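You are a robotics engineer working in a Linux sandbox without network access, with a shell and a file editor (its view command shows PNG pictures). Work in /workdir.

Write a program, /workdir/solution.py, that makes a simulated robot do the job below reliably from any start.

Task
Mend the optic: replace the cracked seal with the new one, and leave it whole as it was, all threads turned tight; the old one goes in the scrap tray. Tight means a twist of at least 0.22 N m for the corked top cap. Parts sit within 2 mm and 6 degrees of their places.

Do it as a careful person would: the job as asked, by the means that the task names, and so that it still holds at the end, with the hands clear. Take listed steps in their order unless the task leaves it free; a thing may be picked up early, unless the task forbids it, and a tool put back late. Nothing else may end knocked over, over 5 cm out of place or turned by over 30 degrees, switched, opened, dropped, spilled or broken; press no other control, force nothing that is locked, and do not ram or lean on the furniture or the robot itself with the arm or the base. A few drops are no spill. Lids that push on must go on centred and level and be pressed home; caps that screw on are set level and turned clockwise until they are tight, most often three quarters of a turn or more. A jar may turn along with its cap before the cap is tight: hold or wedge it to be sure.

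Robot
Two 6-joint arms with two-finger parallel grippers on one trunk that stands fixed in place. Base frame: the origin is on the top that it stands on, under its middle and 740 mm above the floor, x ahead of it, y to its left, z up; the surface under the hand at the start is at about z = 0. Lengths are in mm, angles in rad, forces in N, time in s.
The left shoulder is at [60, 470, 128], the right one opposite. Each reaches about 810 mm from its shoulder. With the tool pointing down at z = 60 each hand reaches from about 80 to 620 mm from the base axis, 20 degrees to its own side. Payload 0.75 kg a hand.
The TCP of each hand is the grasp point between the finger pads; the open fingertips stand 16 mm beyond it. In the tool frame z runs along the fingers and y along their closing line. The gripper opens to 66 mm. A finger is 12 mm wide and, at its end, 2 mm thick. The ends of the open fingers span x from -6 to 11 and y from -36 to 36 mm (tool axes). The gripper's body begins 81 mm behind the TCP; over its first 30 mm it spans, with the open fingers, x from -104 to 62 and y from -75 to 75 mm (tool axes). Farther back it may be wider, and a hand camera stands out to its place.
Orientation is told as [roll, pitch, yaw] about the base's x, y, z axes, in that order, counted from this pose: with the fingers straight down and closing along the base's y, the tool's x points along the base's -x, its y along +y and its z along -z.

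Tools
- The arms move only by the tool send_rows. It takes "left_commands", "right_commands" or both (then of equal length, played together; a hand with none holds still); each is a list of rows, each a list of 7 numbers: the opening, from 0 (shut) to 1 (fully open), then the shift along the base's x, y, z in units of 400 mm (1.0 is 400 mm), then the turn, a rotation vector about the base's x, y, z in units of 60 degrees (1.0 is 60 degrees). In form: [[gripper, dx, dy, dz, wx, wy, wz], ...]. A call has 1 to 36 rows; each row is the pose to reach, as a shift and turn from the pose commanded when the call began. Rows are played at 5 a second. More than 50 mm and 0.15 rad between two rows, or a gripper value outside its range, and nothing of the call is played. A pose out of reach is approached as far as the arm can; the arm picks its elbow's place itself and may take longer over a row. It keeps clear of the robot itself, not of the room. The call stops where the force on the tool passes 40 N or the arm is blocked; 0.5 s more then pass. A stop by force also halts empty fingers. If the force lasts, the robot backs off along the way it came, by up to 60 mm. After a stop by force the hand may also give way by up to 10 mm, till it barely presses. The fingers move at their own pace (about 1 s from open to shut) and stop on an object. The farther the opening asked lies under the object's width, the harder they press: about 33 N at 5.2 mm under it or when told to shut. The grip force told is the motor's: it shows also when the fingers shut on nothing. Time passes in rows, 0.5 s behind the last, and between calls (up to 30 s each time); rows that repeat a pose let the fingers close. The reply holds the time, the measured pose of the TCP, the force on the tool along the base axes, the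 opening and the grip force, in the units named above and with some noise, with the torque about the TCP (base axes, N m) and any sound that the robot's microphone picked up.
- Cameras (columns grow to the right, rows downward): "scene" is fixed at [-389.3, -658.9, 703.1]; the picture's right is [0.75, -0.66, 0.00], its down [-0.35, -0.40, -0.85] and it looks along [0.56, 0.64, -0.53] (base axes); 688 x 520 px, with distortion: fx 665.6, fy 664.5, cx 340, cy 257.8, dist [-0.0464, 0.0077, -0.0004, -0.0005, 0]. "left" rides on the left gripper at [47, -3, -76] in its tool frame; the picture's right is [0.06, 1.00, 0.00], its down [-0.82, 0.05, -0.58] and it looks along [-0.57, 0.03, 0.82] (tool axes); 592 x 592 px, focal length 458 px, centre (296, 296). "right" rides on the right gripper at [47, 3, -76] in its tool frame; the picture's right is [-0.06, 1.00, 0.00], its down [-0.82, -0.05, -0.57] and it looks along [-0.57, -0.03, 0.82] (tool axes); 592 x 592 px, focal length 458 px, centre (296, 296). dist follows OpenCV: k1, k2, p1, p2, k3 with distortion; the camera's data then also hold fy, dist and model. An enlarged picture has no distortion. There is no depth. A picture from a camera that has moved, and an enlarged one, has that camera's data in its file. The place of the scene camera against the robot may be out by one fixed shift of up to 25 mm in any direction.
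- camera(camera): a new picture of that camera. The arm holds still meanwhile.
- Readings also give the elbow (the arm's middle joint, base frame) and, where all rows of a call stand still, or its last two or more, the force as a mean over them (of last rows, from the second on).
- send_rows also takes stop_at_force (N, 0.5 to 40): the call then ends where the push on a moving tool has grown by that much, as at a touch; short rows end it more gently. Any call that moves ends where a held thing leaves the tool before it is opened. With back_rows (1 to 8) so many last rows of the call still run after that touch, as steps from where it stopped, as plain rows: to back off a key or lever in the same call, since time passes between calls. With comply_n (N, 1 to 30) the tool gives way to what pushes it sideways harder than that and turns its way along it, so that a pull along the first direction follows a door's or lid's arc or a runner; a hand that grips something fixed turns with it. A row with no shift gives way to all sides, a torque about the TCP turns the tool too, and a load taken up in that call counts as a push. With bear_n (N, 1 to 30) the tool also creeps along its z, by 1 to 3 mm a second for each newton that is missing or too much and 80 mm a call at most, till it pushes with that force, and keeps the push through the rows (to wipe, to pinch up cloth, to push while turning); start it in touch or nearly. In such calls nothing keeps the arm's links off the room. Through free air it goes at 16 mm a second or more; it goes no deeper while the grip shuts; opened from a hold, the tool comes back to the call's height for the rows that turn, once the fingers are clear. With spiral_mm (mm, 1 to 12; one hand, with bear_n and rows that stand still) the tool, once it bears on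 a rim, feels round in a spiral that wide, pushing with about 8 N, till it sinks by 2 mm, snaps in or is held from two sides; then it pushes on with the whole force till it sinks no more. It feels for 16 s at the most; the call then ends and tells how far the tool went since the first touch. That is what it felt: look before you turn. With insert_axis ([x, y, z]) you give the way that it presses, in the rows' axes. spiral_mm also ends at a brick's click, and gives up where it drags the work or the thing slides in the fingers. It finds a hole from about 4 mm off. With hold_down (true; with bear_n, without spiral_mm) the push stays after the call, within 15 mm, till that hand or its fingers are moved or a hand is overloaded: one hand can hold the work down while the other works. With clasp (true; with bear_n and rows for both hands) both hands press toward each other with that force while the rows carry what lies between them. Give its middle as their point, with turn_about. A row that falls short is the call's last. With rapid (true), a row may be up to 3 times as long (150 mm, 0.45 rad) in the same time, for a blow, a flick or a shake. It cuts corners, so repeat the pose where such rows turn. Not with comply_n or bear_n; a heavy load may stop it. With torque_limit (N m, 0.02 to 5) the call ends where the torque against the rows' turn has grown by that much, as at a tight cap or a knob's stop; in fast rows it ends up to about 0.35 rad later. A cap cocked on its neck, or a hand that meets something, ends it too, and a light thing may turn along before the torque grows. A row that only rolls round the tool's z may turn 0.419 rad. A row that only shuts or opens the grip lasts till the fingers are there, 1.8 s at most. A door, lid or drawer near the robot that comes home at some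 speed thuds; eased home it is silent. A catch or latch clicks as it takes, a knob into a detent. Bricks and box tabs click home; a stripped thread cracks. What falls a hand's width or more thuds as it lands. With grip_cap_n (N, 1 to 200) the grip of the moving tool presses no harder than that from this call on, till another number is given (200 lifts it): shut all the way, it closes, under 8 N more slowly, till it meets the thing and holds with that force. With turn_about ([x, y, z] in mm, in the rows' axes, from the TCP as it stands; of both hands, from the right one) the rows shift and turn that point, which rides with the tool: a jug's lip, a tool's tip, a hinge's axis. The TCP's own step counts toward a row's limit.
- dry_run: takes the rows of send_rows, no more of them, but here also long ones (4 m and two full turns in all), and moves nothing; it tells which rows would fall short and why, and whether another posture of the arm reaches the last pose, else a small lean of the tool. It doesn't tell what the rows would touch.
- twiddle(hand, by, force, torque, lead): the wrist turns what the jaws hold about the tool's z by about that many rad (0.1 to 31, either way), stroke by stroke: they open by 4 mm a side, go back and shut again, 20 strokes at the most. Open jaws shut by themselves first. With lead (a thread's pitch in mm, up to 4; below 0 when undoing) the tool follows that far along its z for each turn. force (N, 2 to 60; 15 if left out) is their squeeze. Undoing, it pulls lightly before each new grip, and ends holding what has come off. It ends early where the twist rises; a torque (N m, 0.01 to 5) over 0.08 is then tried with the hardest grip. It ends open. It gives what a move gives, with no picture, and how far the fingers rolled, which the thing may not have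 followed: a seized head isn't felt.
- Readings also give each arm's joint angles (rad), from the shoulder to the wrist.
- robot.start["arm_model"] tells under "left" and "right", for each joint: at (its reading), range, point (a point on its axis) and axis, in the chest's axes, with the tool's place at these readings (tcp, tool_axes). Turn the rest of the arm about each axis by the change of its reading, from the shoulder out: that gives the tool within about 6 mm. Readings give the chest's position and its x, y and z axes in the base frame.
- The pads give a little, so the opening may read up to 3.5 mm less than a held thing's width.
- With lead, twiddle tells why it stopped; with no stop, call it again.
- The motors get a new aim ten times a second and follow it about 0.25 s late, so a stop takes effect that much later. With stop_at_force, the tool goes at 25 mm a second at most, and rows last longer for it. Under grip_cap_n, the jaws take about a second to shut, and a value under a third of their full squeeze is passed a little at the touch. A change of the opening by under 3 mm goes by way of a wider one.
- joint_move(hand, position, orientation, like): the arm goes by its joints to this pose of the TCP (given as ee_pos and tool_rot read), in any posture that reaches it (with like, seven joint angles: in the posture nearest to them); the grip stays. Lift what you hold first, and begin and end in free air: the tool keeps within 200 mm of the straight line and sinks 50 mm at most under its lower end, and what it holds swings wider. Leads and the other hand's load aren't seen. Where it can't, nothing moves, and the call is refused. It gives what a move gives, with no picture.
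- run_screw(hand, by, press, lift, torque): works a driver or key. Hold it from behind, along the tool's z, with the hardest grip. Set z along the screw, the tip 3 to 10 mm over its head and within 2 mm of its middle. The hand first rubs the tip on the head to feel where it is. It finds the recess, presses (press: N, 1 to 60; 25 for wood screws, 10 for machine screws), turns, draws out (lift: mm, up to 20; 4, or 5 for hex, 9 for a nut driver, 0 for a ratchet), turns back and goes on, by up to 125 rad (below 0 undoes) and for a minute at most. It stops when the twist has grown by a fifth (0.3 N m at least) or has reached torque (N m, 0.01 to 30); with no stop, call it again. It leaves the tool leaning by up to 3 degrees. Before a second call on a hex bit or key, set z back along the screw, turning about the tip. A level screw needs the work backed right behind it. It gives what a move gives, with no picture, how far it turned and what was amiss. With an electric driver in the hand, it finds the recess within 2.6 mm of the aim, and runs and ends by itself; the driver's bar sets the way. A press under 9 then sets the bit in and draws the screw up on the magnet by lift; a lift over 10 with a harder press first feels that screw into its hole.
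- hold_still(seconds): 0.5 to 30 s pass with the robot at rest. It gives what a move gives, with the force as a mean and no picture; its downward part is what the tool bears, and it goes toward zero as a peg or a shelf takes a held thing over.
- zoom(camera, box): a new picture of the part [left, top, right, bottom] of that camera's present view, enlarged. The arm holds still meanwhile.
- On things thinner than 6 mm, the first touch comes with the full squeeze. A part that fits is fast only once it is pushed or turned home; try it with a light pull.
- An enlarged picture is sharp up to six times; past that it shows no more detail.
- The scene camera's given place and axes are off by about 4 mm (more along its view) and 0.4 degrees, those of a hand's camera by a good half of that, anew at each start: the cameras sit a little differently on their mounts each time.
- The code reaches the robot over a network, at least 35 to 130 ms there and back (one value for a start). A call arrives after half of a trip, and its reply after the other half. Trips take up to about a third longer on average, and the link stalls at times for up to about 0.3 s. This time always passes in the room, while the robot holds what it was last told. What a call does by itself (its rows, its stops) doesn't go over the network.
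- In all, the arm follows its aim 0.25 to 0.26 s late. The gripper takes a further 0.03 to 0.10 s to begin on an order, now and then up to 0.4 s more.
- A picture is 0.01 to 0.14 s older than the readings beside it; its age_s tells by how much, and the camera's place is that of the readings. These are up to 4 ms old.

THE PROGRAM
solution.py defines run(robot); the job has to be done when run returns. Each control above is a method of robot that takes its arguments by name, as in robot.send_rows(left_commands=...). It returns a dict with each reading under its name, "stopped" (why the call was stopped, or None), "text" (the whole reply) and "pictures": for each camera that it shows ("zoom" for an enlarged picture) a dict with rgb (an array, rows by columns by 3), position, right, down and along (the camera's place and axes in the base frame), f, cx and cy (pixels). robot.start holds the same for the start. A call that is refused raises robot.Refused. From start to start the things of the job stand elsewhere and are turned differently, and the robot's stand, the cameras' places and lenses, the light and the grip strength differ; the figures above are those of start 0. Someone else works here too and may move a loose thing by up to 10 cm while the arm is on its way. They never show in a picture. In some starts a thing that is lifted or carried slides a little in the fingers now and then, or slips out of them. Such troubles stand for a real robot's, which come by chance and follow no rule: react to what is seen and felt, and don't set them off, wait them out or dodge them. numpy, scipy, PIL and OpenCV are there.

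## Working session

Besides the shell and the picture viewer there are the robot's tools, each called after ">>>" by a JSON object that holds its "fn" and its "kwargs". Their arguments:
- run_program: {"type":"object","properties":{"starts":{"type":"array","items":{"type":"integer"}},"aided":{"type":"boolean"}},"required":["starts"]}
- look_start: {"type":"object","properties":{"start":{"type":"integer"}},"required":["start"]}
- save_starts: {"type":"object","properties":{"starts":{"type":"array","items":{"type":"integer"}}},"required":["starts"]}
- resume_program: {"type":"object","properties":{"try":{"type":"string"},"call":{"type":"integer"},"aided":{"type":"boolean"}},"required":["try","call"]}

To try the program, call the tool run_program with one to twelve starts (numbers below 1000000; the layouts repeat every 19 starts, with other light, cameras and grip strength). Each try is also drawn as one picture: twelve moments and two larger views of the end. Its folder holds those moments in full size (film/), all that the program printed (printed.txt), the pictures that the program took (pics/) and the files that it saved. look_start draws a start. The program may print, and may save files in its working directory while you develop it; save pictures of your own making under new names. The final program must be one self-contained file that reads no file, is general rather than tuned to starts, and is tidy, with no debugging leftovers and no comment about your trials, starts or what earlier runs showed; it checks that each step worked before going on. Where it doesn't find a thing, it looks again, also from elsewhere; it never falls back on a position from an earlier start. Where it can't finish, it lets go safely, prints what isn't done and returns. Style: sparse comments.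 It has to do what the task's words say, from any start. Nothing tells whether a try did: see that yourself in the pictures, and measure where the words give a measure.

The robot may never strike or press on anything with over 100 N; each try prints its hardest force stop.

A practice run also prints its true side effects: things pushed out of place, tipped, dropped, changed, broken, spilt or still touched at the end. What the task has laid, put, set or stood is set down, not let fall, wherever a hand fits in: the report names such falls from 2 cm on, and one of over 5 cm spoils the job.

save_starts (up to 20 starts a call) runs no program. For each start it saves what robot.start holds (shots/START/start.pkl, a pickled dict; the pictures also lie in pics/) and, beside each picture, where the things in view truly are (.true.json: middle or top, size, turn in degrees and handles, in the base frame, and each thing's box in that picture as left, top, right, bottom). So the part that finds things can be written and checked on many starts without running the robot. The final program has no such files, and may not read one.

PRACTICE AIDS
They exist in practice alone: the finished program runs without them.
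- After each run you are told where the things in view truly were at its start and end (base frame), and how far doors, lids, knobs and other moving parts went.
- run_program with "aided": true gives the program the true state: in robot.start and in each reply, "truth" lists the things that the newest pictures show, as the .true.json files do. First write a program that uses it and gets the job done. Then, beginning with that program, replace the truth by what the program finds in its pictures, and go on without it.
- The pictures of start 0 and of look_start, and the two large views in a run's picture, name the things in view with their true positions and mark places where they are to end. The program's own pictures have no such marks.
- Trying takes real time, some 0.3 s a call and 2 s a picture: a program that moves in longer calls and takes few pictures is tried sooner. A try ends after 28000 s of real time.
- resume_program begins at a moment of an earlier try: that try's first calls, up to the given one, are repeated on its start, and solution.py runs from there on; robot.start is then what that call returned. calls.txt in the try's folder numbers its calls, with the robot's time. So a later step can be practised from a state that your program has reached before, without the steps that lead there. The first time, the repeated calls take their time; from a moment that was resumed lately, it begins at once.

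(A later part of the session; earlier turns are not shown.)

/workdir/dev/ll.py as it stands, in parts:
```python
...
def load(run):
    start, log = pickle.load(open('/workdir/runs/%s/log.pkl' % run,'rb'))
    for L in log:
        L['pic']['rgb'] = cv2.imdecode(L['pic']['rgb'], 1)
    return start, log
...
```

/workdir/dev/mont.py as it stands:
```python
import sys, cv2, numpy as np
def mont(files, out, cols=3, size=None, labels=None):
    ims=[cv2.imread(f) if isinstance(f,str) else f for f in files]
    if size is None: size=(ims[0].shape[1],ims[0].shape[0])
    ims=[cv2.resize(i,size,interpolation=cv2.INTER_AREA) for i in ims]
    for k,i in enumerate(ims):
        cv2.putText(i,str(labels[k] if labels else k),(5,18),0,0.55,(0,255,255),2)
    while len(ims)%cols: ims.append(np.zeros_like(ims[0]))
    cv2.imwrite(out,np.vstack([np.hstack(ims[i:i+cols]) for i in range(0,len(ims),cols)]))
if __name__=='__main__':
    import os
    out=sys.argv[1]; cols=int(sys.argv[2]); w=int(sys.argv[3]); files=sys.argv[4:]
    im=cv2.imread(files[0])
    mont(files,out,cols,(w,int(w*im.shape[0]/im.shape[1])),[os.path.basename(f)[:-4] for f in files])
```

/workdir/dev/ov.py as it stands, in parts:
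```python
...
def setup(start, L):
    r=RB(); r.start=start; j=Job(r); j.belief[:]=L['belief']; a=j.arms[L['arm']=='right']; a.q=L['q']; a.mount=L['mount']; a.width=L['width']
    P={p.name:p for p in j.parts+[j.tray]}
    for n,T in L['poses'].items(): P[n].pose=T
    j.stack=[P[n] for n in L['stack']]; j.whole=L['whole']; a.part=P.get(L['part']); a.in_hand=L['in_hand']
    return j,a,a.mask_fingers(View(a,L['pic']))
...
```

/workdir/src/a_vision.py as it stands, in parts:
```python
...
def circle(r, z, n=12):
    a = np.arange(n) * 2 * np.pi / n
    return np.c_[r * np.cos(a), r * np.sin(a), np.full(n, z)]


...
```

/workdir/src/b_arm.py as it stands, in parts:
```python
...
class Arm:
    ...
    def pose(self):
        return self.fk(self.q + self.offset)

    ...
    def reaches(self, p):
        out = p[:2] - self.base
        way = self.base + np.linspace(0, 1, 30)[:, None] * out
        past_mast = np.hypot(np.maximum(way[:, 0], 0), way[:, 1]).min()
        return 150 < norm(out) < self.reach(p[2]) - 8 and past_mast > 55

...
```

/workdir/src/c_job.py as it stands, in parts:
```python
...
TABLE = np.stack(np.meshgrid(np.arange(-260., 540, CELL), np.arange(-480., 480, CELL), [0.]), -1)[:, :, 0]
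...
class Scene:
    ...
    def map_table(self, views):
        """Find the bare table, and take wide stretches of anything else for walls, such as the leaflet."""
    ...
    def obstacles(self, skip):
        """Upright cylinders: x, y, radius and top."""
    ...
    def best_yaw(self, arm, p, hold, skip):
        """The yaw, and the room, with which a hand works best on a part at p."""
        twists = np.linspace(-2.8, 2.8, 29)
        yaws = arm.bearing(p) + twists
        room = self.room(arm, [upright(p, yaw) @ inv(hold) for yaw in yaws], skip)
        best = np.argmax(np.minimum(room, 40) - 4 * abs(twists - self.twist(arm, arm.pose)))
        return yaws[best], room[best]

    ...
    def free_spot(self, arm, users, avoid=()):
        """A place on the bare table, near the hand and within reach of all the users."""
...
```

```bash
cd /workdir && sed -n 1,330p src/c_job.py
```

```text
# The things, and what the robot knows of them

STEM_TOP = 131
PITCH = 1.3
TURNS = 3.2
TIGHT = .45
CELL = 4
TABLE = np.stack(np.meshgrid(np.arange(-260., 540, CELL), np.arange(-480., 480, CELL), [0.]), -1)[:, :, 0]
MAST = [(0, 0, 50, 55), (0, 0, 40, 105)] + [(24 - .32 * z, 0, 24, z + 30) for z in range(110, 560, 30)]
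HAND = np.array([(x, y * side, z) for side in (-1, 1) for x, y, z in (
    (4, 10, 16), (4, 36, 16), (4, 46, -10), (4, 58, -35), (18, 75, -81), (-18, 75, -81), (20, 45, -81),
    (-20, 45, -81), (-45, 22, -81), (-75, 22, -81), (-104, 14, -81), (62, 14, -70), (38, 20, -70))])
TRAY_RIM = (circle(90, 0, 36) * [1, .75, 1]).clip([-64, -44, 0], [64, 44, 0])
SLIDES = [(0, 0, dz, 0, tilt, 0) for dz, tilt in ((-4, 0), (0, .14), (0, -.14), (-8, 0), (3, 0))]
MISFITS = [(x, y, 1.5, -y / 35, x / 35, 0) for x, y, _ in circle(3.5, 0, 6)]
OPTIC_PROBES = [('brown', np.vstack([circle(5, 150, 4), circle(4, 158, 3)]), 1), ('dark', circle(17, 130, 8), 1),
                ('pale', circle(36, 6, 8), .8), ('table', circle(92, 0, 16), 1)]


class Thing:
    def __init__(self, name, edges, probes, radius, height, yaws=(0.,)):
        self.name, self.edges, self.probes, self.yaws = name, edges, probes, yaws
        self.radius, self.height = radius, height
        self.pose = None


class Part(Thing):
    """`seat` is its height on the optic, `lead` how far above that it first meets it, `hold` its place in the hand."""

    def __init__(self, name, edges, probes, radius, height, seat, lead, hold, squeeze):
        super().__init__(name, edges, probes + [('table', circle(34, 0), .6)], radius, height)
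        self.seat, self.lead, self.hold, self.squeeze = seat, lead, pose(DOWN, hold), squeeze
        self.off = np.zeros(3)
        self.hull = np.vstack([circle(radius + 1.5, -1), circle(radius + 1.5, height + 1)])


def seal(name, tone, colour):
    return Part(name, seal_edges(tone), [(colour, circle(17.5, 7), 1)], 21.6, 11, 70, 9, (4, 0, 17.3), 20)


class Scene:
    def __init__(self, robot):
        self.belief = np.zeros(15)  # joint offsets left and right; x, y and yaw of the optic
        self.doubt = np.diag(np.square([.04] * 12 + [100, 100, 1]))
        self.arms = [Arm(robot, 'left', self.belief[:6]), Arm(robot, 'right', self.belief[6:12])]
        self.cap = Part('cap', cap_edges, [('brown', circle(4, 36, 5), 1), ('dark', circle(18, 12), 1)],
                        22.6, 39.2, 120, 11, (1.2, 0, 19.5), 25)
        self.tube = Part('tube', tube_edges, [('glass', np.vstack([circle(18, z, 8) for z in (8, 22, 38)]), 1)],
                         20.1, 42, 78, 3, (4, 0, 28), 22)
        self.old, self.new = seal('cracked seal', BROWN, 'brown'), seal('new seal', BLUE, 'blue')
        self.tray = Thing('scrap tray', tray_edges, [('red', np.vstack([circle(r, 14, 8) for r in (20, 42)]), 1)],
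                          80, 28, np.arange(8) * np.pi / 8)
        self.parts = [self.cap, self.tube, self.old, self.new]
        self.stack = [self.old, self.tube, self.cap]
        self.whole = True
        self.walls, self.open_table = np.zeros((0, 4)), None

    @property
    def optic(self):
        return upright([*self.belief[12:14], 0], self.belief[14])

    def stand_edges(self):
        return optic_edges(self.old in self.stack or self.new in self.stack, self.tube in self.stack,
                           self.cap in self.stack, self.whole)

    def edges_at(self, thing, T):
        return seal_edges(-RED) if thing is self.old and self.in_tray(T) else thing.edges

    def learn(self, view, seen, info, resting=None):
        """Kalman update from a fit of the optic, or of a loose thing that rests level at a known height."""
        arm = view.arm
        own = slice(0, 6) if arm is self.arms[0] else slice(6, 12)
        told = [0, 1, 2, 3, 4, 5] if resting is None else [2, 3, 4]
        near = resting is None and norm(seen[:3, 3]) < 330

        def miss(x):
            thing = upright([x[12], x[13], 0], x[14]) if resting is None else resting
            return diff(inv(arm.fk(view.q + x[own]) @ arm.mount @ seen) @ thing, np.eye(4))[told]

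        noise = inv(info + np.diag([1e-4] * 3 + [1] * 3))[np.ix_(told, told)]
        x = self.belief
        for _ in range(3):
            now = miss(x)
            J = np.transpose([(miss(x + d) - now) / 1e-5 for d in np.eye(15) * 1e-5])
            spread = inv(J @ self.doubt @ J.T + noise + J[:, own] @ J[:, own].T * (.001 if near else .006) ** 2)
            surprise = now + J @ (self.belief - x)
            gain = self.doubt @ J.T @ spread
            x = self.belief - gain @ surprise
        if surprise @ spread @ surprise > 80:
            return False
        self.belief[:] = x
        self.doubt -= gain @ J @ self.doubt
        self.doubt[own, own] += np.eye(6) * .0005 ** 2
        return True

    def gauge(self, view):
        guess, edges = inv(view.pose) @ self.optic, self.stand_edges()
        best = fit(view, guess, edges, [4, 4, 4, .015, .015, .015], 12, (0, 0, 60))
        for p in [(0, 0, 0), *circle(12, 0, 6), *circle(24, 0, 10)]:
            if best[1] > .7:
                break
            wide = fit(view, guess @ pose(p=p), edges, [12, 12, 15, .05, .05, .05], 30, (0, 0, 60))
            best = max(best, wide, key=lambda result: result[1])
        return best[1] > .5 and self.learn(view, best[0], best[2])

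    def look(self, arm):
        """Take a picture, and measure the held part and the optic in it."""
        view = arm.mask_fingers(arm.picture())
        if arm.part:
            seen, score = refit(view, inv(arm.mount) @ arm.in_hand, self.edges_at(arm.part, arm.pose),
                                [2, .5, 3, .005, .04, .001], (0, 0, arm.part.hold[2, 3] - 12), SLIDES)
            if score > .5:
                arm.in_hand = arm.mount @ seen
            view.hide(carry(arm.in_hand, arm.part.hull))
        if self.open_table is not None and apart(arm.pose, self.optic) < 70:
            arm.gauged = self.gauge(view)
        return view

    def find(self, views, thing):
        """Look for a loose thing on the table, first where it was; True if its pose is now known."""
        def guesses():
            if thing.pose is not None:
                yield from ((view, thing.pose) for view in views)
            places = [(worth, view, p) for view in views for worth, p in view.candidates(thing.probes, TABLE)]
            for _, view, p in sorted(places, key=lambda place: -place[0])[:6]:
                if self.may_lie_at(p):
                    yield from ((view, upright(p, yaw)) for yaw in thing.yaws)

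        sigma, best = [12, 12, 6, .03, .03, .3 if len(thing.yaws) > 1 else .001], (None, .5)
        for view, guess in guesses():
            result = fit(view, inv(view.pose) @ guess, self.edges_at(thing, guess), sigma, 30)
            best = (*result, view) if result[1] > best[1] else best
            if best[1] > .75:
                break
        if best[0] is None:
            return False
        seen, _, info, view = best
        found = view.pose @ seen
        self.learn(view, seen, info, upright([*found[:2, 3], self.ground(found, thing)], heading(found)))
        thing.pose = upright((view.pose @ seen)[:3, 3], heading(found))
        return True

    def may_lie_at(self, p):
        clear_of_walls = np.all(norm(self.walls[:, :2] - p[:2], axis=1) > 15)
        return clear_of_walls and norm(p - self.optic[:3, 3]) > 30

    def ground(self, T, thing):
        if thing is not self.tray and self.in_tray(T):
            return 4.
        x, y, _ = carry(inv(self.optic), T[:3, 3])
        return 6. * (abs(x - 10) < 50 and abs(y) < 55)

    def in_tray(self, T):
        return self.tray.pose is not None and np.all(abs(carry(inv(self.tray.pose), T[:3, 3])[:2]) < [50, 30])

    def find_optic(self, views):
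        places = [(worth, view, p) for view in views for worth, p in view.candidates(OPTIC_PROBES, TABLE, .1)[:1]]
        yaws = np.arange(12) * np.pi / 6
        for _, view, p in sorted(places, key=lambda place: -place[0]):
            seen, score, info = max((fit(view, inv(view.pose) @ upright(p, yaw), self.stand_edges(),
                                         [20, 20, 20, .08, .08, .3], 20, (0, 0, 100)) for yaw in yaws),
                                    key=lambda result: result[1])
            if score > .65:
                if len(yaws) > 1:
                    self.belief[12:] = *(view.pose @ seen)[:2, 3], heading(view.pose @ seen)
                self.learn(view, seen, info)
                yaws = [self.belief[14]]
        for part in self.stack:
            part.pose = raised(self.optic, part.seat)
        return len(yaws) == 1

    def map_table(self, views):
        """Find the bare table, and take wide stretches of anything else for walls, such as the leaflet."""
        bare = np.max([view.colour_at('table', TABLE) for view in views], 0) > .5
        pale = np.max([view.colour_at('pale', TABLE) for view in views], 0) > .5
        other = (pale | ~bare) & (norm(TABLE - self.optic[:3, 3], axis=-1) > 85) & (norm(TABLE, axis=-1) > 85)
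        other = cv2.morphologyEx(cv2.medianBlur(np.uint8(other), 7), cv2.MORPH_OPEN, disc(16))
        self.open_table = cv2.distanceTransform(cv2.medianBlur(np.uint8(bare > other), 5), cv2.DIST_L2, 5) * CELL
        depth = (cv2.distanceTransform(other, cv2.DIST_L2, 5) * CELL)[::4, ::4]
        wall = (depth > 8) & (depth < 120)
        self.walls = np.c_[TABLE[::4, ::4][wall][:, :2], np.full(wall.sum(), 8), np.minimum(3 * depth[wall], 270)]

    def obstacles(self, skip):
        """Upright cylinders: x, y, radius and top."""
        found = MAST + [(*arm.base, 100, 130) for arm in self.arms]
        if 'optic' not in skip:
            stand = [(0, 23, 135), (0, 12, 165 if self.cap in self.stack else 0), (32, 24, 62)]
            found += [(*carry(self.optic, [x, 0, 0])[:2], r, top) for x, r, top in stand]
        if self.tray in skip:
            found += [(x, y, 4, self.tray.height) for x, y, _ in carry(self.tray.pose, TRAY_RIM)]
        held = [arm.part for arm in self.arms]
        found += [(*thing.pose[:2, 3], thing.radius, thing.height) for thing in self.parts + [self.tray]
                  if thing.pose is not None and thing not in self.stack + held + list(skip)]
        return np.vstack([found, self.walls])

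    def gaps(self, arm, hands, skip=()):
        """The gaps, sideways and upward, between the points of each hand pose and each obstacle."""
        points = np.vstack([HAND, carry(arm.in_hand, circle(22, 0, 8))]) if arm.part else HAND
        P = np.array([carry(hand, points) for hand in hands])[:, :, None]
        C = self.obstacles(skip)
        C = C[norm(C[:, None, :2] - np.array(hands)[:, :2, 3], axis=-1).min(1) < C[:, 2] + 170]
        return np.hypot(P[..., 0] - C[:, 0], P[..., 1] - C[:, 1]) - C[:, 2], P[..., 2] - C[:, 3]

    def room(self, arm, hands, skip=()):
        return np.maximum(*self.gaps(arm, hands, skip)).min((1, 2), initial=60)

    def best_yaw(self, arm, p, hold, skip):
        """The yaw, and the room, with which a hand works best on a part at p."""
        twists = np.linspace(-2.8, 2.8, 29)
        yaws = arm.bearing(p) + twists
        room = self.room(arm, [upright(p, yaw) @ inv(hold) for yaw in yaws], skip)
        best = np.argmax(np.minimum(room, 40) - 4 * abs(twists - self.twist(arm, arm.pose)))
        return yaws[best], room[best]

    @staticmethod
    def twist(arm, hand):
        return wrap(heading(hand) - arm.bearing(hand[:3, 3]))

    def free_spot(self, arm, users, avoid=()):
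        """A place on the bare table, near the hand and within reach of all the users."""
        spots, width = TABLE[::3, ::3].reshape(-1, 3), self.open_table[::3, ::3].ravel()
        cost = norm(spots[:, :2] - arm.pose[:2, 3], axis=1) + 3 * np.maximum(0, 60 - width)
        for x, y, r, top in self.obstacles(())[:-len(self.walls) or None]:
            cost += 5 * np.maximum(0, r + (110 if top > 90 else 70) - np.hypot(spots[:, 0] - x, spots[:, 1] - y))
        for p in avoid:
            cost += 1e3 * (norm(spots - p, axis=1) < 70)
        choices = [k for k in np.argsort(cost) if width[k] > 28][:400]
        choices = [k for k in choices if all(user.reaches(spots[k] + [0, 0, 150]) for user in users)][:25]
        if not choices:
            raise Stuck('there is no free place on the table')
        rooms = [self.best_yaw(arm, spots[k], arm.in_hand, ())[1] for k in choices]
        return spots[choices[np.argmin(cost[choices] - 8 * np.minimum(rooms, 30))]]


# The work

class Job(Scene):
    def travel(self, arm, goal):
        """Go to the goal, no higher than the things on the way demand, and round the mast if need be."""
        for other in self.arms:
            if other is not arm and not other.parked:
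                self.park(other)
        start, margin = arm.pose, 14 if arm.gauged else 28
        a, b = (np.r_[T[:3, 3], self.twist(arm, T)] for T in (start, goal))
        hub = np.array([170, (a[1] + b[1]) / 2, (a[2] + b[2]) / 2])
        plans = []
        for corners in ([a, b], [a, np.r_[hub, a[3]], np.r_[hub, b[3]], b]):
            way = np.vstack([np.linspace(c, d, 2 + int(max(norm(d[:3] - c[:3]) / 20, abs(d[3] - c[3]) / .11)))
                             for c, d in zip(corners, corners[1:])])
            hands = [upright(w[:3], arm.bearing(w) + w[3]) @ pose(DOWN) for w in way]
            side, up = self.gaps(arm, hands)
            z = way[:, 2] + np.where(side < margin, margin - up, 0).max((1, 2), initial=0)
            z = np.max([z, np.r_[z[0], z[:-1]], np.r_[z[1:], z[-1]]], 0)
            z = np.minimum(np.maximum.accumulate(z), np.maximum.accumulate(z[::-1])[::-1]).clip(None, 335)
            plans.append((z.max() + 2 * len(way), [raised(hand, h - hand[2, 3]) for hand, h in zip(hands, z)]))
        hands = min(plans, key=lambda plan: plan[0])[1]
        if hands[0][2, 3] > start[2, 3] + 8:
            arm.move(raised(start, hands[0][2, 3] - start[2, 3]))
        if not arm.move(*hands[1:], goal):
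            raise Stuck('the way of the %s arm is blocked' % arm.name)

    def park(self, arm, turn=0., x=170, y=330):
        goal = upright([x, y * arm.side, 330], (turn - 1.65) * arm.side) @ pose(DOWN)
        if arm.pose[2, 3] > 290:
            arm.move(raised(arm.pose, 335 - arm.pose[2, 3]), goal)
        else:
            self.travel(arm, goal)
        arm.parked = y > 300

    def lookouts(self):
        """Pictures of the table from both sides, and then from other places."""
        for x, y, turns in ((170, 330, (0, -.5, .5)), (210, 200, (-.9, -.2, .5)), (90, 270, (.9, .2, -.5))):
            views = []
            for arm in self.arms:
                for other in self.arms:
                    if not other.parked:
                        self.park(other)
                for turn in turns:
                    self.park(arm, turn, x, y)
                    views.append(self.look(arm))
            yield views

    def survey(self):
        views, located = [], False
        for arm in self.arms:
            arm.calibrate_mount()
        for batch in self.lookouts():
            views += batch
            located = located or self.find_optic(batch)
            if located:
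                self.map_table(views)
                if all([thing.pose is not None or self.find(views, thing) for thing in (self.tray, self.new)]):
                    return
        raise Stuck('the optic, the tray or the new seal is not to be found')

    def search(self, thing):
        if not any(self.find(views, thing) for views in self.lookouts()):
            raise Stuck('the %s is not to be found' % thing.name)

    def approach(self, arm, hand):
        """Go to a pose over the optic, from higher up unless the hand is sure of where the optic is."""
        for height in (55, 90, 30):
            if not arm.gauged:
                self.travel(arm, raised(hand, height))
                self.look(arm)
            if arm.gauged:
                self.travel(arm, hand)
                view = self.look(arm)
                if arm.gauged:
                    return view
        raise Stuck('the optic is not to be made out')

    def sight(self, arm, part, view=None):
        """Measure a part from above it."""
        view = view or self.look(arm)
        if part not in self.stack:
            return self.find([view], part)
        seat = raised(self.optic, part.seat)
        seen, score = refit(view, inv(view.pose) @ seat, part.edges, [2, 2, 3, .04, .04, .001],
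                            (0, 0, part.height / 2), MISFITS)
        part.pose = view.pose @ seen if score > .5 else seat
        part.off = (part.pose - seat)[:3, 3]
        return score > .5

    def hand_for(self, *places):
        able = [arm for arm in self.arms if all(arm.reaches(p) for p in places)]
        return min(able, key=lambda arm: max(norm(p[:2] - arm.base) for p in places), default=None)

    def hover(self, T):
        """Where the tool waits over a place."""
```

```bash
cd /workdir && sed -n 331,800p src/c_job.py
```

```text
        if apart(T, self.optic) > 25:
            return np.r_[T[:2, 3], 85]
        return np.r_[T[:2, 3], 190 if self.cap in self.stack else 165]

    def take(self, arm, part):
        """Grasp a part and lift it clear; False if that has to be tried anew."""
        mounted, was = part in self.stack, part.pose
        stroke = mounted and part is self.cap and self.stroke(arm)
        yaw = stroke[0] if stroke else self.best_yaw(arm, was[:3, 3], part.hold, ['optic' if mounted else part])[0]
        high = self.hover(was)[2]

        def grasp(z=None):
            hand = upright(part.pose[:3, 3], yaw) @ inv(part.hold)
            return hand if z is None else raised(hand, z - hand[2, 3])

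        def retreat():
            arm.open()
            arm.move(raised(arm.pose, high - arm.pose[2, 3]))
            return False

        if mounted:
            self.sight(arm, part, self.approach(arm, grasp(high)))
        else:
            self.travel(arm, grasp(high))
            if not self.sight(arm, part):
                self.search(part)
                return False
        if apart(was, part.pose) > 25:
            return False
        arm.goto(grasp(high - 10), 3)
        arm.goto(grasp(), 3, 12, 12)
        was = part.pose
        seen = self.sight(arm, part)
        if not (arm.gauged if mounted else seen) or apart(was, part.pose) > 8:
            return retreat()
        if stroke:
            self.unscrew(arm, *stroke)
        else:
            arm.goto(grasp(), .8, 10)
            arm.creep(grasp()[2, 3], 4)
            arm.close(part.squeeze)
        if abs(arm.width - 2 * part.radius + 2) > 5:
            return retreat()
        seen = inv(arm.pose) @ part.pose
        arm.part, arm.in_hand = part, pose(DOWN, seen[:3, 3] * [1, 0, 1])
        if mounted:
            self.stack.remove(part)
        arm.creep(arm.pose[2, 3] + part.lead + 3, 12)
        arm.move(raised(arm.pose, (STEM_TOP + 14 if mounted else 25) - (arm.pose @ arm.in_hand)[2, 3]), step=10)
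        self.look(arm)
        return True

    def lay(self, arm, p, skip=()):
        """Set the held part down at p; False if something lies there."""
        part = arm.part
        yaw = self.best_yaw(arm, p, arm.in_hand, skip)[0]
        self.travel(arm, raised(upright(p, yaw) @ inv(arm.in_hand), 45 if skip else 25))
        self.look(arm)
        hand = upright(p, yaw) @ inv(arm.in_hand)
        arm.goto(hand, 3, 12, 8)
        arm.creep(hand[2, 3] - 15, 4)
        rest = arm.pose @ arm.in_hand
        if rest[2, 3] > p[2] + 8:
            arm.move(raised(arm.pose, 30))
            return False
        part.pose = upright(rest[:3, 3], yaw)
        arm.open(.85)
        arm.move(raised(arm.pose, self.hover(rest)[2] - arm.pose[2, 3]), step=15)
        arm.open()
        return True

    def lay_aside(self, arm, users=None):
        tried = []
        while len(tried) < 4:
            tried.append(self.free_spot(arm, users or [arm], tried))
            part = arm.part
            if self.lay(arm, tried[-1]):
                self.sight(arm, part)
                return True
        raise Stuck('the %s can not be set down' % arm.part.name)

    def inspect_tray(self, arm, *contents):
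        p = self.tray.pose[:3, 3]
        yaw = self.best_yaw(arm, p, self.old.hold, [self.tray, *contents])[0]
        self.travel(arm, upright(p, yaw) @ pose(DOWN, (-45, 0, 150)))
        view = self.look(arm)
        for thing in (self.tray, *contents):
            if not self.find([view], thing):
                self.search(thing)

    def scrap(self, arm):
        part = arm.part
        self.inspect_tray(arm)
        if arm.reaches(self.hover(self.tray.pose)) and self.lay(arm, np.r_[self.tray.pose[:2, 3], 4], [self.tray]):
            self.inspect_tray(arm, part)
            return self.in_tray(part.pose)
        self.lay_aside(arm)
        return False

    def seat(self, arm, yaw, height):
        """Lower the held part over the stem till it rests at this height; False if it won't."""
        part = arm.part
        aside = self.new.off[:2] / 2 * (part is self.tube)

        def hand(z, shift=0):
            return upright([*self.optic[:2, 3] + aside + shift, z], yaw) @ inv(arm.in_hand)

        self.approach(arm, hand(STEM_TOP + 14))
        arm.goto(hand(STEM_TOP + 12), 1.5)
        meet = part.seat + part.lead
        arm.goto(hand(meet), 2, 6, 8)
        for shift in ([0, 0], [0, 0], [1.5, 0], [-.8, 1.3], [-.8, -1.3]):
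            self.look(arm)
            if lean(pose(DOWN) @ arm.in_hand) > (.07 if part is self.cap else .15):
                break
            arm.goto(hand(meet, shift), .5, 6)
            arm.creep(hand(height - 8)[2, 3], 5)
            if arm.pose[2, 3] < hand(height + 2.5)[2, 3]:
                self.look(arm)
                rest = arm.pose @ arm.in_hand
                if rest[2, 3] < height + 2 and lean(rest) < .07:
                    return True
            arm.creep(hand(meet + 6)[2, 3], 12)
        arm.move(raised(arm.pose, STEM_TOP + 14 - (arm.pose @ arm.in_hand)[2, 3]), step=10)
        return False

    def is_seated(self, arm, part, tolerance):
        for rise in (30, 25):
            arm.move(raised(arm.pose, rise), step=10)
            if self.sight(arm, part) and max(norm(part.off[:2]), abs(part.off[2]), 30 * lean(part.pose)) < tolerance:
                return True
        return False

    def fit_on(self, arm):
        part = arm.part
        yaw = self.best_yaw(arm, raised(self.optic, part.seat)[:3, 3], arm.in_hand, ['optic'])[0]
        if not self.seat(arm, yaw, part.seat):
            self.lay_aside(arm)
            return False
        arm.open()
        self.stack.append(part)
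        return self.is_seated(arm, part, 1.7)

    def stroke(self, arm):
        """The two yaws between which the hand has room to turn the cap."""
        p = raised(self.optic, self.cap.seat)[:3, 3]
        yaws = arm.bearing(p) + np.linspace(-2.8, 2.8, 57)
        hands = [upright(p, yaw) @ inv(self.cap.hold) for yaw in yaws]
        room = self.room(arm, hands, ['optic'])
        for span in (36, 30, 26, 22, 18, 14, 10, 6):
            least = np.array([room[k:k + span + 1].min() for k in range(57 - span)])
            first = np.argmax(np.minimum(least, 40) - .05 * abs(np.arange(57 - span) - 28 + span / 2))
            if least[first] > 30 or least[first] > 5 and arm.can_play(hands[first:first + span + 1:2]):
                break
        return yaws[first], yaws[first + span]

    def grip_cap(self, arm, yaw, height):
        hand = upright([*self.optic[:2, 3], height], yaw) @ inv(self.cap.hold)
        if abs(arm.pose[2, 3] - hand[2, 3]) > 2:
            arm.goto(hand, .8, 7)
            arm.creep(hand[2, 3], 4)
        arm.goto(raised(hand, arm.pose[2, 3] - hand[2, 3]), .8)
        arm.close(self.cap.squeeze)

    def unscrew(self, arm, first, last):
        """Undo the cap stroke by stroke, till it follows a light pull."""
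        height = self.cap.pose[2, 3]
        self.whole = False
        for _ in range(int(7 * 2 * np.pi / (last - first))):
            self.grip_cap(arm, first, height)
            rise = PITCH * (last - first) / (2 * np.pi)
            arm.roll(first - last, -rise)
            height = min(height + rise, self.cap.seat + PITCH * TURNS)
            self.cap.pose = raised(self.optic, height)
            z = arm.pose[2, 3]
            if arm.creep(z + 6, 5):
                self.cap.pose = raised(self.cap.pose, arm.pose[2, 3] - z)
                return
            arm.open()
            arm.roll(last - first)
        raise Stuck('the cap does not come off')

    def screw_on(self, arm):
        first, last = self.stroke(arm)
        if not self.seat(arm, last, self.cap.seat + PITCH * TURNS):
            self.lay_aside(arm)
            return False
        arm.part = None
        self.stack.append(self.cap)
        turns, drag = 0, .1
        while True:
            start = arm.q[5]
            free = arm.roll(last - first, PITCH * (last - first) / (2 * np.pi), torque_limit=.3)
            tight = (not free or arm.twist > drag + .15) and self.tighten(arm, drag + TIGHT)
            drag = drag if turns or not free else arm.twist
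            turned = abs(arm.q[5] - start)
            turns += turned / (2 * np.pi)
            arm.open()
            if tight or turns > 2 * TURNS:
                return self.is_seated(arm, self.cap, 3) and tight and turns > TURNS - .7
            arm.roll(-turned)
            self.grip_cap(arm, last, self.cap.seat + PITCH * max(0, TURNS - turns))

    def tighten(self, arm, twist):
        """Turn on in small steps till the cap bears this twist."""
        arm.close(33)
        for _ in range(8):
            if arm.twist > twist or abs(arm.q[5]) > 2.97:
                break
            arm.roll(np.clip((twist + .08 - arm.twist) / 2, .04, .12))
        return arm.twist > twist

    def recover(self, arm):
        """Find a part that has slipped out of the hand."""
        part, lost = arm.part, arm.pose
        arm.open()
        part.pose = upright([*lost[:2, 3], 0])
        if apart(lost, self.optic) < 12:
            self.stack.append(part)
            arm.move(raised(lost, self.hover(lost)[2] - lost[2, 3]), step=10)
            if self.sight(arm, part):
                return
            self.stack.remove(part)
        self.search(part)

    def bring(self, part, deliver, target=None):
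        """Take a part and deliver it, by way of the table if no one hand reaches both places."""
        for _ in range(8):
            source = self.hover(part.pose)
            goal = source if target is None else self.hover(target())
            arm = self.hand_for(source, goal) or self.hand_for(source)
            if arm is None:
                raise Stuck('the %s is out of reach' % part.name)
            try:
                if not self.take(arm, part):
                    continue
                if not arm.reaches(goal):
                    self.lay_aside(arm, self.arms)
                elif deliver(arm):
                    return
            except Slipped:
                self.recover(arm)
        raise Stuck('the %s does not go where it should' % part.name)

    def steps(self):
        def optic():
            return self.optic

        return [('find the things', self.survey),
                ('take the cap off', lambda: self.bring(self.cap, self.lay_aside)),
                ('take the tube off', lambda: self.bring(self.tube, self.lay_aside)),
                ('scrap the cracked seal', lambda: self.bring(self.old, self.scrap, lambda: self.tray.pose)),
                ('fit the new seal', lambda: self.bring(self.new, self.fit_on, optic)),
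                ('fit the tube', lambda: self.bring(self.tube, self.fit_on, optic)),
                ('screw the cap tight', lambda: self.bring(self.cap, self.screw_on, optic))]

    def withdraw(self):
        """Set down what is still held and take the hands away."""
        for arm in sorted(self.arms, key=lambda arm: arm.parked):
            for action in (lambda: arm.part and self.lay_aside(arm), arm.open, lambda: arm.parked or self.park(arm)):
                try:
                    action()
                except (Stuck, Slipped, arm.robot.Refused):
                    pass


def run(robot):
    job = Job(robot)
    steps = job.steps()
    try:
        while steps:
            steps[0][1]()
            steps.pop(0)
        print('The optic is mended.')
    except (Stuck, Slipped, robot.Refused) as trouble:
        print('Stopped: %s. Not done: %s.' % (trouble, ', '.join(name for name, _ in steps)))
    job.withdraw()
```

```bash
cd /workdir && cat dev/dbg.py && cat dev/sub.py dev/sm.py dev/ov.py dev/ov2.py dev/lg.sh dev/build.sh && ls runs | tail -12
```

```text
# ---- dev only ----
import pickle, functools, traceback, time as _time
np.set_printoptions(precision=1, suppress=True, linewidth=200)
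_S = dict(job=None, t=0., truth={}, depth=0, log=[], n=0, calls=0)
_F = open('log.txt', 'w')
_N = {'cap': 'corked top cap', 'tube': 'sight tube', 'cracked seal': 'cracked seal', 'new seal': 'seal', 'scrap tray': 'scrap tray'}
def _p(*a): print('%6.1f c%-4d' % (_S['t'], _S['calls']), ' ' * _S['depth'], *a, file=_F, flush=True)
def _tr(name):
    t = _S['truth'].get(_N[name]); return '' if t is None else 'TRUE%s t%d' % (np.array(t['centre']), t['tilt'])
def _mid(T, th): return '%s t%.1f' % (carry(T, [0, 0, {'cap': 20, 'tube': 21, 'scrap tray': 14}.get(th.name, 5.5)]), np.degrees(lean(T)))
class _Robot:
    def __init__(s, r): s.r = r; s.start = r.start; s.Refused = r.Refused
    def __getattr__(s, k):
        def call(**kw):
            out = getattr(s.r, k)(**kw); _S['calls'] += 1; _S['t'] = out.get('time', _S['t']); _S['reply'] = out
            if 'truth' in out: _S['truth'] = {t['name']: t for t in out['truth'] if 'centre' in t}
            if out['stopped']: _p('STOPPED', out['stopped'])
            extra = [x for x in out if not x.startswith(('left_', 'right_', 'chest', 'every row', 'left joints', 'right joints', 'taken', 'stopped in')) and x not in ('stopped', 'text', 'time', 'pictures', 'truth')]
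            if extra: _p('EXTRA', k, [(x, str(out[x])[:150]) for x in extra])
            return out
        return call
def _wrap(cls, name, show=None, enter=True):
    f = getattr(cls, name)
    @functools.wraps(f)
    def g(s, *a, **k):
        if enter: _p(name, *[getattr(x, 'name', x if isinstance(x, (float, int, np.ndarray)) and np.size(x) < 4 else '') for x in a]); _S['depth'] += 1
        try: r = f(s, *a, **k)
        finally: _S['depth'] -= enter
        if show: _p('=' + name, r if isinstance(r, (bool, np.bool_)) else '', show(s, r, *a))
        return r
    setattr(cls, name, g)
_fit = fit
def fit(*a, **k):
    r = _fit(*a, **k); _S.setdefault('sc', []).append(round(float(r[1]), 2)); return r
def _sc():
    s = _S.get('sc', []); _S['sc'] = []; return s[-6:]
_refit = refit
def refit(*a, **k):
    keep = list(_S.get('sc', [])); r = _refit(*a, **k); _S['sc'] = keep + [round(float(r[1]), 2)]; return r
_pic = Arm.picture
def _picture(s):
    v = _pic(s); j = _S['job']; pic = dict(_S['reply']['pictures'][s.name]); pic['rgb'] = cv2.imencode('.png', pic['rgb'])[1]
    _S['log'].append(dict(arm=s.name, pic=pic, q=s.q, width=s.width, belief=j.belief.copy(), mount=s.mount, part=s.part and s.part.name, in_hand=s.in_hand,
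                          stack=[p.name for p in j.stack], whole=j.whole, truth=_S['truth'], poses={p.name: p.pose for p in j.parts + [j.tray]}, call=_S['calls']))
    return v
Arm.picture = _picture
for n in ('take', 'lay', 'lay_aside', 'scrap', 'seat', 'fit_on', 'unscrew', 'screw_on', 'tighten', 'recover', 'search', 'survey', 'is_seated', 'approach', 'inspect_tray'):
    _wrap(Job, n, lambda s, r, *a: '')
_wrap(Job, 'bring'); _wrap(Job, 'withdraw')
_wrap(Job, 'travel', lambda s, r, a, g: '%s %s yaw %d miss %s' % (a.name, g[:3, 3], np.degrees(heading(g)), diff(a.pose, g)[:3]), False)
_wrap(Job, 'stroke', lambda s, r, a: np.degrees(r), False)
_wrap(Scene, 'look', lambda s, r, a: 'L%d %s hand%s optic%s ' % (len(_S['log']) - 1, _sc(), a.pose[:3, 3], s.belief[12:14]) + ('held%s t%.1f -> %s %s' % (a.in_hand[:3, 3], np.degrees(lean(pose(DOWN) @ a.in_hand)), _mid(a.pose @ a.in_hand, a.part), _tr(a.part.name)) if a.part else ''), False)
_wrap(Scene, 'find', lambda s, r, v, t: '%s %s %s %s' % (t.name, _sc(), _mid(t.pose, t) if t.pose is not None else '', _tr(t.name)), False)
_wrap(Job, 'sight', lambda s, r, a, t, *v: '%s %s off%s %s %s' % (t.name, _sc()[-1:], t.off, _mid(t.pose, t), _tr(t.name)) if t in s.stack else '', False)
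_wrap(Scene, 'find_optic', lambda s, r, v: '%s %s dq %s' % (_sc(), s.belief[12:], np.degrees(s.belief[:12])), False)
def _land(s, g):
    q = s.q + s.offset; h = s.pose[2, 3] - g[2, 3]; d = diff(s.fk(q - s.swing(q, h)), g) * [1, 1, 1, 57, 57, 57]; d[2] = h; return d
_wrap(Arm, 'goto', lambda s, r, g, *a: _land(s, g), False)
_wrap(Arm, 'creep', lambda s, r, z, *a: 'to %.1f at %s %s' % (z, s.pose[:3, 3], _mid(s.pose @ s.in_hand, s.part) + ' ' + _tr(s.part.name) if s.part else ''), False)
_wrap(Arm, 'roll', lambda s, r, x, *a: '%d J6 %d Mz %.2f w %.1f at %s %s' % (np.degrees(x), np.degrees(s.q[5]), s.twist, s.width, s.pose[:3, 3], _tr('cap')), False)
_wrap(Arm, 'close', lambda s, r, f: 'w %.1f' % s.width, False)
_learn = Scene.learn
def _learn2(s, *a):
    r = _learn(s, *a)
    if not r: _p('learn REJECTED')
    return r
Scene.learn = _learn2
_init = Job.__init__
def _init2(s, robot): _init(s, robot); _S['job'] = s
Job.__init__ = _init2
_run = run
def run(robot):
    try: _run(_Robot(robot))
    except Exception as e: traceback.print_exc(file=_F); print('CRASH', repr(e))
    finally:
        _p('dq', np.degrees(_S['job'].belief[:12]))
        pickle.dump(({k: v for k, v in robot.start.items()}, _S['log']), open('log.pkl', 'wb'))
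A, B, C, D = ['/workdir/' + f for f in ('src/a_vision.py', 'src/b_arm.py', 'src/c_job.py', 'dev/dbg.py')]
def sub(f, a, b, n=1):
    s = open(f).read()
    assert s.count(a) >= 1, (f, a)
    assert n is None or s.count(a) == n, (f, a, s.count(a))
    open(f, 'w').write(s.replace(a, b))
def block(f, a, b, new):
    s = open(f).read(); i = s.index(a); j = s.index(b, i + 1) if b else len(s)
    open(f, 'w').write(s[:i] + new + s[j:])
import sys,re,glob
for d in sorted(glob.glob('/workdir/runs/%s_start*'%sys.argv[1]), key=lambda d:int(d.split('start')[1])):
    L=open(d+'/log.txt').read().splitlines(); out=[]
    for l in L:
        w=l.split()
        if len(w)<3: continue
        t=int(float(w[0])); k=w[2]
        if k=='bring': out.append('| %s@%d'%(w[3],t))
        elif k in('search','recover'): out.append('%s@%d'%(k.upper(),t))
        elif k=='STOPPED' and 'torque grew' not in l: out.append('STOP@%d'%t)
        elif k in('=take','=seat','=is_seated','=lay','=scrap','=screw_on','=tighten') and w[3]=='False': out.append('%s-F@%d'%(k[1:],t))
        elif k=='learn': out.append('REJ@%d'%t)
        elif k=='take': out.append(w[3][0].upper())
        elif k=='=creep' and w[3]=='False' and cur=='seat': out.append('.')
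        elif k=='=roll': mz=w[w.index('Mz')+1]
        elif k=='=tighten': out.append('Mz'+mz)
        if k in ('seat','take','lay','unscrew'): cur=k
        if k=='=seat': cur=''
    print(d.split('start')[1], '(%d)'%(int(d.split('start')[1])%19), ' '.join(out), 'end', t)
import pickle, sys, cv2, numpy as np
sys.path.insert(0,'/workdir/dev')
for f in ('a_vision','b_arm','c_job'): exec(open('/workdir/src/%s.py'%f).read())
from mont import mont
from ll import load
np.set_printoptions(precision=1,suppress=True,linewidth=170)
class RB:
    def dry_run(s,**k): return dict(text='')
def setup(start, L):
    r=RB(); r.start=start; j=Job(r); j.belief[:]=L['belief']; a=j.arms[L['arm']=='right']; a.q=L['q']; a.mount=L['mount']; a.width=L['width']
    P={p.name:p for p in j.parts+[j.tray]}
    for n,T in L['poses'].items(): P[n].pose=T
    j.stack=[P[n] for n in L['stack']]; j.whole=L['whole']; a.part=P.get(L['part']); a.in_hand=L['in_hand']
    return j,a,a.mask_fingers(View(a,L['pic']))
def draw(im,view,T,model,col,k=1,o=(0,0)):
    e=model(inv(T)[:3,3]); u=view.pixels(carry(T,e[e[:,12]>0,:3]))
    for p in (u+.5-o)*k: cv2.circle(im,(int(p[0]),int(p[1])),1,col,-1)
def crop(L,box=(146,40,446,340),k=2,gamma=.7):
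    im=L['pic']['rgb'][box[1]:box[3],box[0]:box[2],::-1]
    return cv2.resize(np.uint8(255*(im/255.)**gamma),None,fx=k,fy=k,interpolation=cv2.INTER_CUBIC)
if __name__=='__main__':
    ims=[];labs=[];cache={}
    for x in sys.argv[1:]:
        run,k=x.split(':'); cache[run]=cache.get(run) or load(run); start,log=cache[run]; L=log[int(k)]
        j,a,v=setup(start,L); im=crop(L)
        if a.part: draw(im,v,inv(a.mount)@a.in_hand,a.part.edges,(0,0,255),2,(146,40))
        draw(im,v,inv(v.pose)@j.optic,j.stand_edges(),(0,255,255),2,(146,40))
        ims.append(im); labs.append(x)
    mont(ims,'/workdir/dev/m.png',min(3,len(ims)),(520,520),labs)
import sys; sys.path.insert(0,'/workdir/dev')
from ov import *
ims=[];labs=[];cache={}
for x in sys.argv[1:]:
    run,k,*z=x.split(':'); cache[run]=cache.get(run) or load(run); start,log=cache[run]; L=log[int(k)]
    j,a,v=setup(start,L); box,k=((146,40,446,340),2) if z else ((0,0,592,592),1); im=crop(L,box,k,.8); o=box[:2]
    if a.part: draw(im,v,inv(a.mount)@a.in_hand,a.part.edges,(0,0,255),k,o)
    draw(im,v,inv(v.pose)@j.optic,j.stand_edges(),(0,255,255),k,o)
    for p in j.parts+[j.tray]:
        if p.pose is not None and p not in j.stack and p is not a.part: draw(im,v,inv(v.pose)@p.pose,p.edges,(255,0,255) if p is not j.tray else (255,0,0),k,o)
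    ims.append(im); labs.append(x)
mont(ims,'/workdir/dev/m.png',min(3,len(ims)),(500,500),labs)
#!/bin/sh
# lg.sh RUN FROM_TIME TO_TIME
grep -v EXTRA /workdir/runs/$1/log.txt | awk -v a=${2:-0} -v b=${3:-99999} '$1>=a && $1<=b' | sed 's/  */ /g' | cut -c1-${4:-200}
#!/bin/sh
cd /workdir
if [ "$1" = final ]; then cat src/a_vision.py src/b_arm.py src/c_job.py > solution.py; else cat src/a_vision.py src/b_arm.py src/c_job.py dev/dbg.py $1 > solution.py; fi
python -m py_compile solution.py && wc -l solution.py
025_start33
025_start35
025_start36
025_start37
026_start20
026_start26
026_start28
026_start30
026_start31
026_start32
026_start35
026_start36
```

```bash
cd /workdir && python dev/sm.py 026; dev/lg.sh 026_start32 0 9999 170 | tail -22; cat dev/ll.py; cat dev/t1.py
```

```text
20 (1) | cap@24 L | tube@223 L | cracked@264 L | new@318 R . | tube@393 L . | cap@457 L . Mz0.52 end 617
26 (7) | cap@25 L | tube@227 L | cracked@267 L R | new@376 L take-F@388 L . | tube@455 L take-F@478 L . | cap@520 L . Mz0.51 end 866
28 (9) | cap@25 L | tube@206 L | cracked@243 R | new@300 L . | tube@363 L . | cap@412 L . Mz0.53 end 589
30 (11) | cap@24 R | tube@201 R | cracked@242 R L take-F@305 L SEARCH@307 take-F@331 L | new@381 R . | tube@436 R . | cap@487 R . seat-F@534 screw_on-F@550 R . Mz0.55 end 697
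31 (12) | cap@24 R | tube@225 R | cracked@267 L | new@325 R . | tube@402 R . | cap@454 R . Mz0.56 end 635
32 (13) | cap@23 R | tube@203 R | cracked@241 R end 315
35 (16) | cap@24 R | tube@206 R | cracked@249 R L | new@349 R . | tube@402 R . | cap@450 R . Mz0.61 end 629
36 (17) | cap@25 R | tube@216 R | cracked@261 L STOP@295 | new@326 R . | tube@374 R . | cap@422 R . Mz0.54 end 601
 250.9 c144 =sight True cracked seal [0.79] off[-0.1 0.8 0.8] [143.1 -92.1 76.3] t1.1 TRUE[140. -90. 76.] t0
 254.5 c146 =goto True [ 0.4 -0.3 10.6 0.3 0.2 0.2]
 258.7 c150 =creep True to 88.1 at [142.7 -90.6 88.3] 
 260.5 c151 =close w 42.0
 263.5 c154 =creep True to 100.4 at [143.9 -91.1 99.9] [145.1 -91.5 87.8] t2.0 TRUE[142. -89. 87.] t2
 266.1 c156 =look L19 [0.95, 0.99] hand[144.6 -91.6 164.7] optic[143.4 -93. ] held[ 1.3 -0.2 17.4] t0.8 -> [145.8 -91.7 152.8] t2.0 TRUE[142. -89. 152.] t2
 266.1 c156 =take True 
 266.1 c156 lay_aside right 
 266.1 c156 withdraw
 266.1 c156 lay_aside right
 266.1 c156 lay right [ 4. -144. 0.]
 282.1 c160 =travel right [ 5. -144.5 42.4] yaw -37 miss [ 0.8 -0.9 -0.9]
 282.1 c161 =look L20 [0.93] hand[ 5.8 -145.4 41.5] optic[143.4 -93. ] held[ 1.4 -0.2 17.3] t1.1 -> [ 4.8 -144.9 29.6] t0.2 TRUE[ 3. -145. 28.] t1
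 283.8 c162 =goto True [ 0.1 0.2 11.6 -0.1 0.1 -0. ]
 290.4 c168 =creep False to 2.3 at [ 6.2 -143.7 19.2] [ 5.2 -143.2 7.4] t0.1 TRUE[ 4. -143. 6.] t0
 294.9 c171 =lay True 
 294.9 c172 =look L21 [] hand[ 7.6 -143.3 86.1] optic[143.4 -93. ] 
 294.9 c172 =find True cracked seal [0.99] [ 6.7 -142.9 7.3] t0.0 TRUE[ 4. -143. 6.] t0
 294.9 c172 =sight True 
 294.9 c172 =lay_aside True 
 311.8 c177 =travel right [ 170. -330. 330.] yaw 94 miss [-0.9 -1. 1.5]
 315.2 c179 dq [-0. -0.1 1.2 -2.8 -1.3 -0.2 0.1 0.1 0.2 -1.8 0. 1.1]
import pickle, sys, cv2, numpy as np
sys.path.insert(0,'/workdir/dev')
from mont import mont
def load(run):
    start, log = pickle.load(open('/workdir/runs/%s/log.pkl' % run,'rb'))
    for L in log:
        L['pic']['rgb'] = cv2.imdecode(L['pic']['rgb'], 1)
    return start, log
if __name__ == '__main__':
    start, log = load(sys.argv[1])
    ims = []
    for k in sys.argv[2:]:
        im = log[int(k)]['pic']['rgb'].copy()
        cv2.putText(im, 'L'+k, (5,25), 0, .8, (255,255,0), 2)
        ims.append(im)
    mont(ims, '/workdir/dev/m.png', min(3,len(ims)), (500,500))
import pickle,sys,time; sys.path.insert(0,'dev')
for f in ('a_vision','b_arm','c_job'): exec(open('src/%s.py'%f).read())
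from mont import mont
np.set_printoptions(precision=1,suppress=True,linewidth=170)
class RB:
    def dry_run(s,**k): return dict(text='')
ims=[]
for s in map(int,sys.argv[1:]):
    r=RB(); r.start=pickle.load(open('shots/%d/start.pkl'%s,'rb')); am,log=pickle.load(open('runs/021_start%d/log.pkl'%s,'rb'))
    t0=time.time(); j=Job(r); views=[]
    for a in j.arms: a.calibrate_mount([View(a,r.start['pictures'][a.name])])
    for i in (0,1,2,4,5,6):
        l=log[i]; a=j.arms[l['arm']=='right']; a.q=l['q']; views.append(a.mask_fingers(View(a,l['pic'])))
    ok=j.find_optic(views); j.map_table(views); f=[j.find(views,t) for t in (j.tray,j.new)]
    T={t['name']:np.array(t['centre']) for l in log for t in l['truth'] if 'centre' in t}
    print(s,ok,f,'optic',j.belief[12:14]-T['sight tube'][:2],np.degrees(j.belief[14]).round(1),'tray',j.tray.pose[:3,3]-T['scrap tray']*[1,1,0],'seal',j.new.pose[:3,3]-T['seal']*[1,1,0],'dq',np.degrees(j.belief[:12]),'%.1fs'%(time.time()-t0))
    im=np.zeros(TABLE.shape,np.uint8); im[...,1]=np.clip(j.open_table*3+60*(j.open_table>0),0,255); im=cv2.resize(im,None,fx=2,fy=2)
    px=lambda p:(int((p[0]+260)/2),int((p[1]+480)/2))
    for c in j.obstacles(()): cv2.circle(im,px(c),int(c[2]/2),(255-min(255,int(c[3])),0,min(255,int(c[3])+60)),1)
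    y=[t['yaw'] for l in log for t in l['truth'] if t['name']=='leaflet']
    if y: cv2.polylines(im,[np.int32([px(p) for p in carry(upright(T['leaflet'],np.radians(y[0])),[[210,96,0],[210,-96,0],[-210,-96,0],[-210,96,0]])])],1,(255,255,255))
    for a in j.arms:
        if a.reaches(j.hover(j.optic)):
            a.q=a.ik(upright(j.hover(j.optic),a.bearing(j.optic[:3,3]))@pose(DOWN),a.q); a.part=j.cap; a.in_hand=j.cap.hold
            p=j.free_spot(a,[a]); cv2.circle(im,px(p),10,(0,255,255),2); print('   ',a.name,p,np.degrees(j.stroke(a))); a.part=None
    ims.append(im[::-1].copy())
mont(ims,'dev/m.png',6,(320,384))
```

```bash
cd /workdir && cat > dev/t6.py <<'E'
import sys,time; sys.path.insert(0,'/workdir/dev')
from ov import *
ims=[]
for run in sys.argv[1:]:
    start,log=load(run)
    views=[setup(start,L)[2] for L in log[:6]]
    k=[i for i,L in enumerate(log) if L['part']=='cracked seal'][0]
    j,a,v=setup(start,log[k]); 
    for w in views: w.arm.offset[:]=j.belief[:6] if w.arm.name=='left' else j.belief[6:12]
    j.map_table(views)
    im=np.zeros(TABLE.shape,np.uint8); im[...,1]=np.clip(j.open_table*3+60*(j.open_table>0),0,255)
    both=np.array([[all(b.reaches(p+[0,0,85]) for b in j.arms) for p in row] for row in TABLE[::2,::2]]); 
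    im[...,0]=cv2.resize(np.uint8(both)*150,im.shape[1::-1],interpolation=0)
    im=cv2.resize(im,None,fx=2,fy=2)
    px=lambda p:(int((p[0]+260)/2),int((p[1]+480)/2))
    for c in j.obstacles(()): cv2.circle(im,px(c),int(c[2]/2),(255-min(255,int(c[3])),0,min(255,int(c[3])+60)),1)
    try:
        p=j.free_spot(a,j.arms); cv2.circle(im,px(p),10,(0,255,255),2); print(run,p,[ j.best_yaw(b,p,a.in_hand,())[1].round() for b in j.arms])
    except Stuck as e: print(run,e)
    print({k:np.array(t['centre']) for k,t in log[k]['truth'].items()}, j.tray.pose[:2,3])
    ims.append(im[::-1].copy())
mont(ims,'dev/m.png',min(len(ims),4),(400,480))
E
python dev/t6.py 026_start32 026_start30 026_start35 026_start26
```

```text
026_start32 there is no free place on the table
{'seal': array([  49., -205.,    6.]), 'sight tube': array([205.,  28.,  21.]), 'corked top cap': array([ 147., -227.,   20.]), 'cracked seal': array([142., -89., 152.]), 'leaflet': array([ 362., -221.,  133.]), 'scrap tray': array([120., 160.,  14.])} [123.4 153.9]
026_start30 [256. -36.   0.] [np.float64(25.0), np.float64(28.0)]
{'seal': array([ 270., -188.,    6.]), 'sight tube': array([209.,  25.,  21.]), 'corked top cap': array([  54., -189.,   20.]), 'cracked seal': array([140., -89., 151.]), 'scrap tray': array([120., 160.,  14.]), 'leaflet': array([ 420., -220.,  133.])} [117.9 160.2]
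026_start35 [184.  12.   0.] [np.float64(36.0), np.float64(36.0)]
{'seal': array([  98., -219.,    6.]), 'sight tube': array([ 224., -100.,   21.]), 'corked top cap': array([  -6., -183.,   20.]), 'cracked seal': array([ 89., -88., 153.]), 'scrap tray': array([ 70., 160.,  14.]), 'leaflet': array([ 379., -187.,  133.])} [ 69.8 148.4]
026_start26 [148. -36.   0.] [np.float64(37.0), np.float64(39.0)]
{'seal': array([138.,  65.,   6.]), 'sight tube': array([135., 157.,  21.]), 'corked top cap': array([ 51., 216.,  20.]), 'cracked seal': array([  9.,  88., 152.]), 'scrap tray': array([  30., -160.,   14.]), 'leaflet': array([-271.,  207.,  133.])} [  34.7 -169.3]
```

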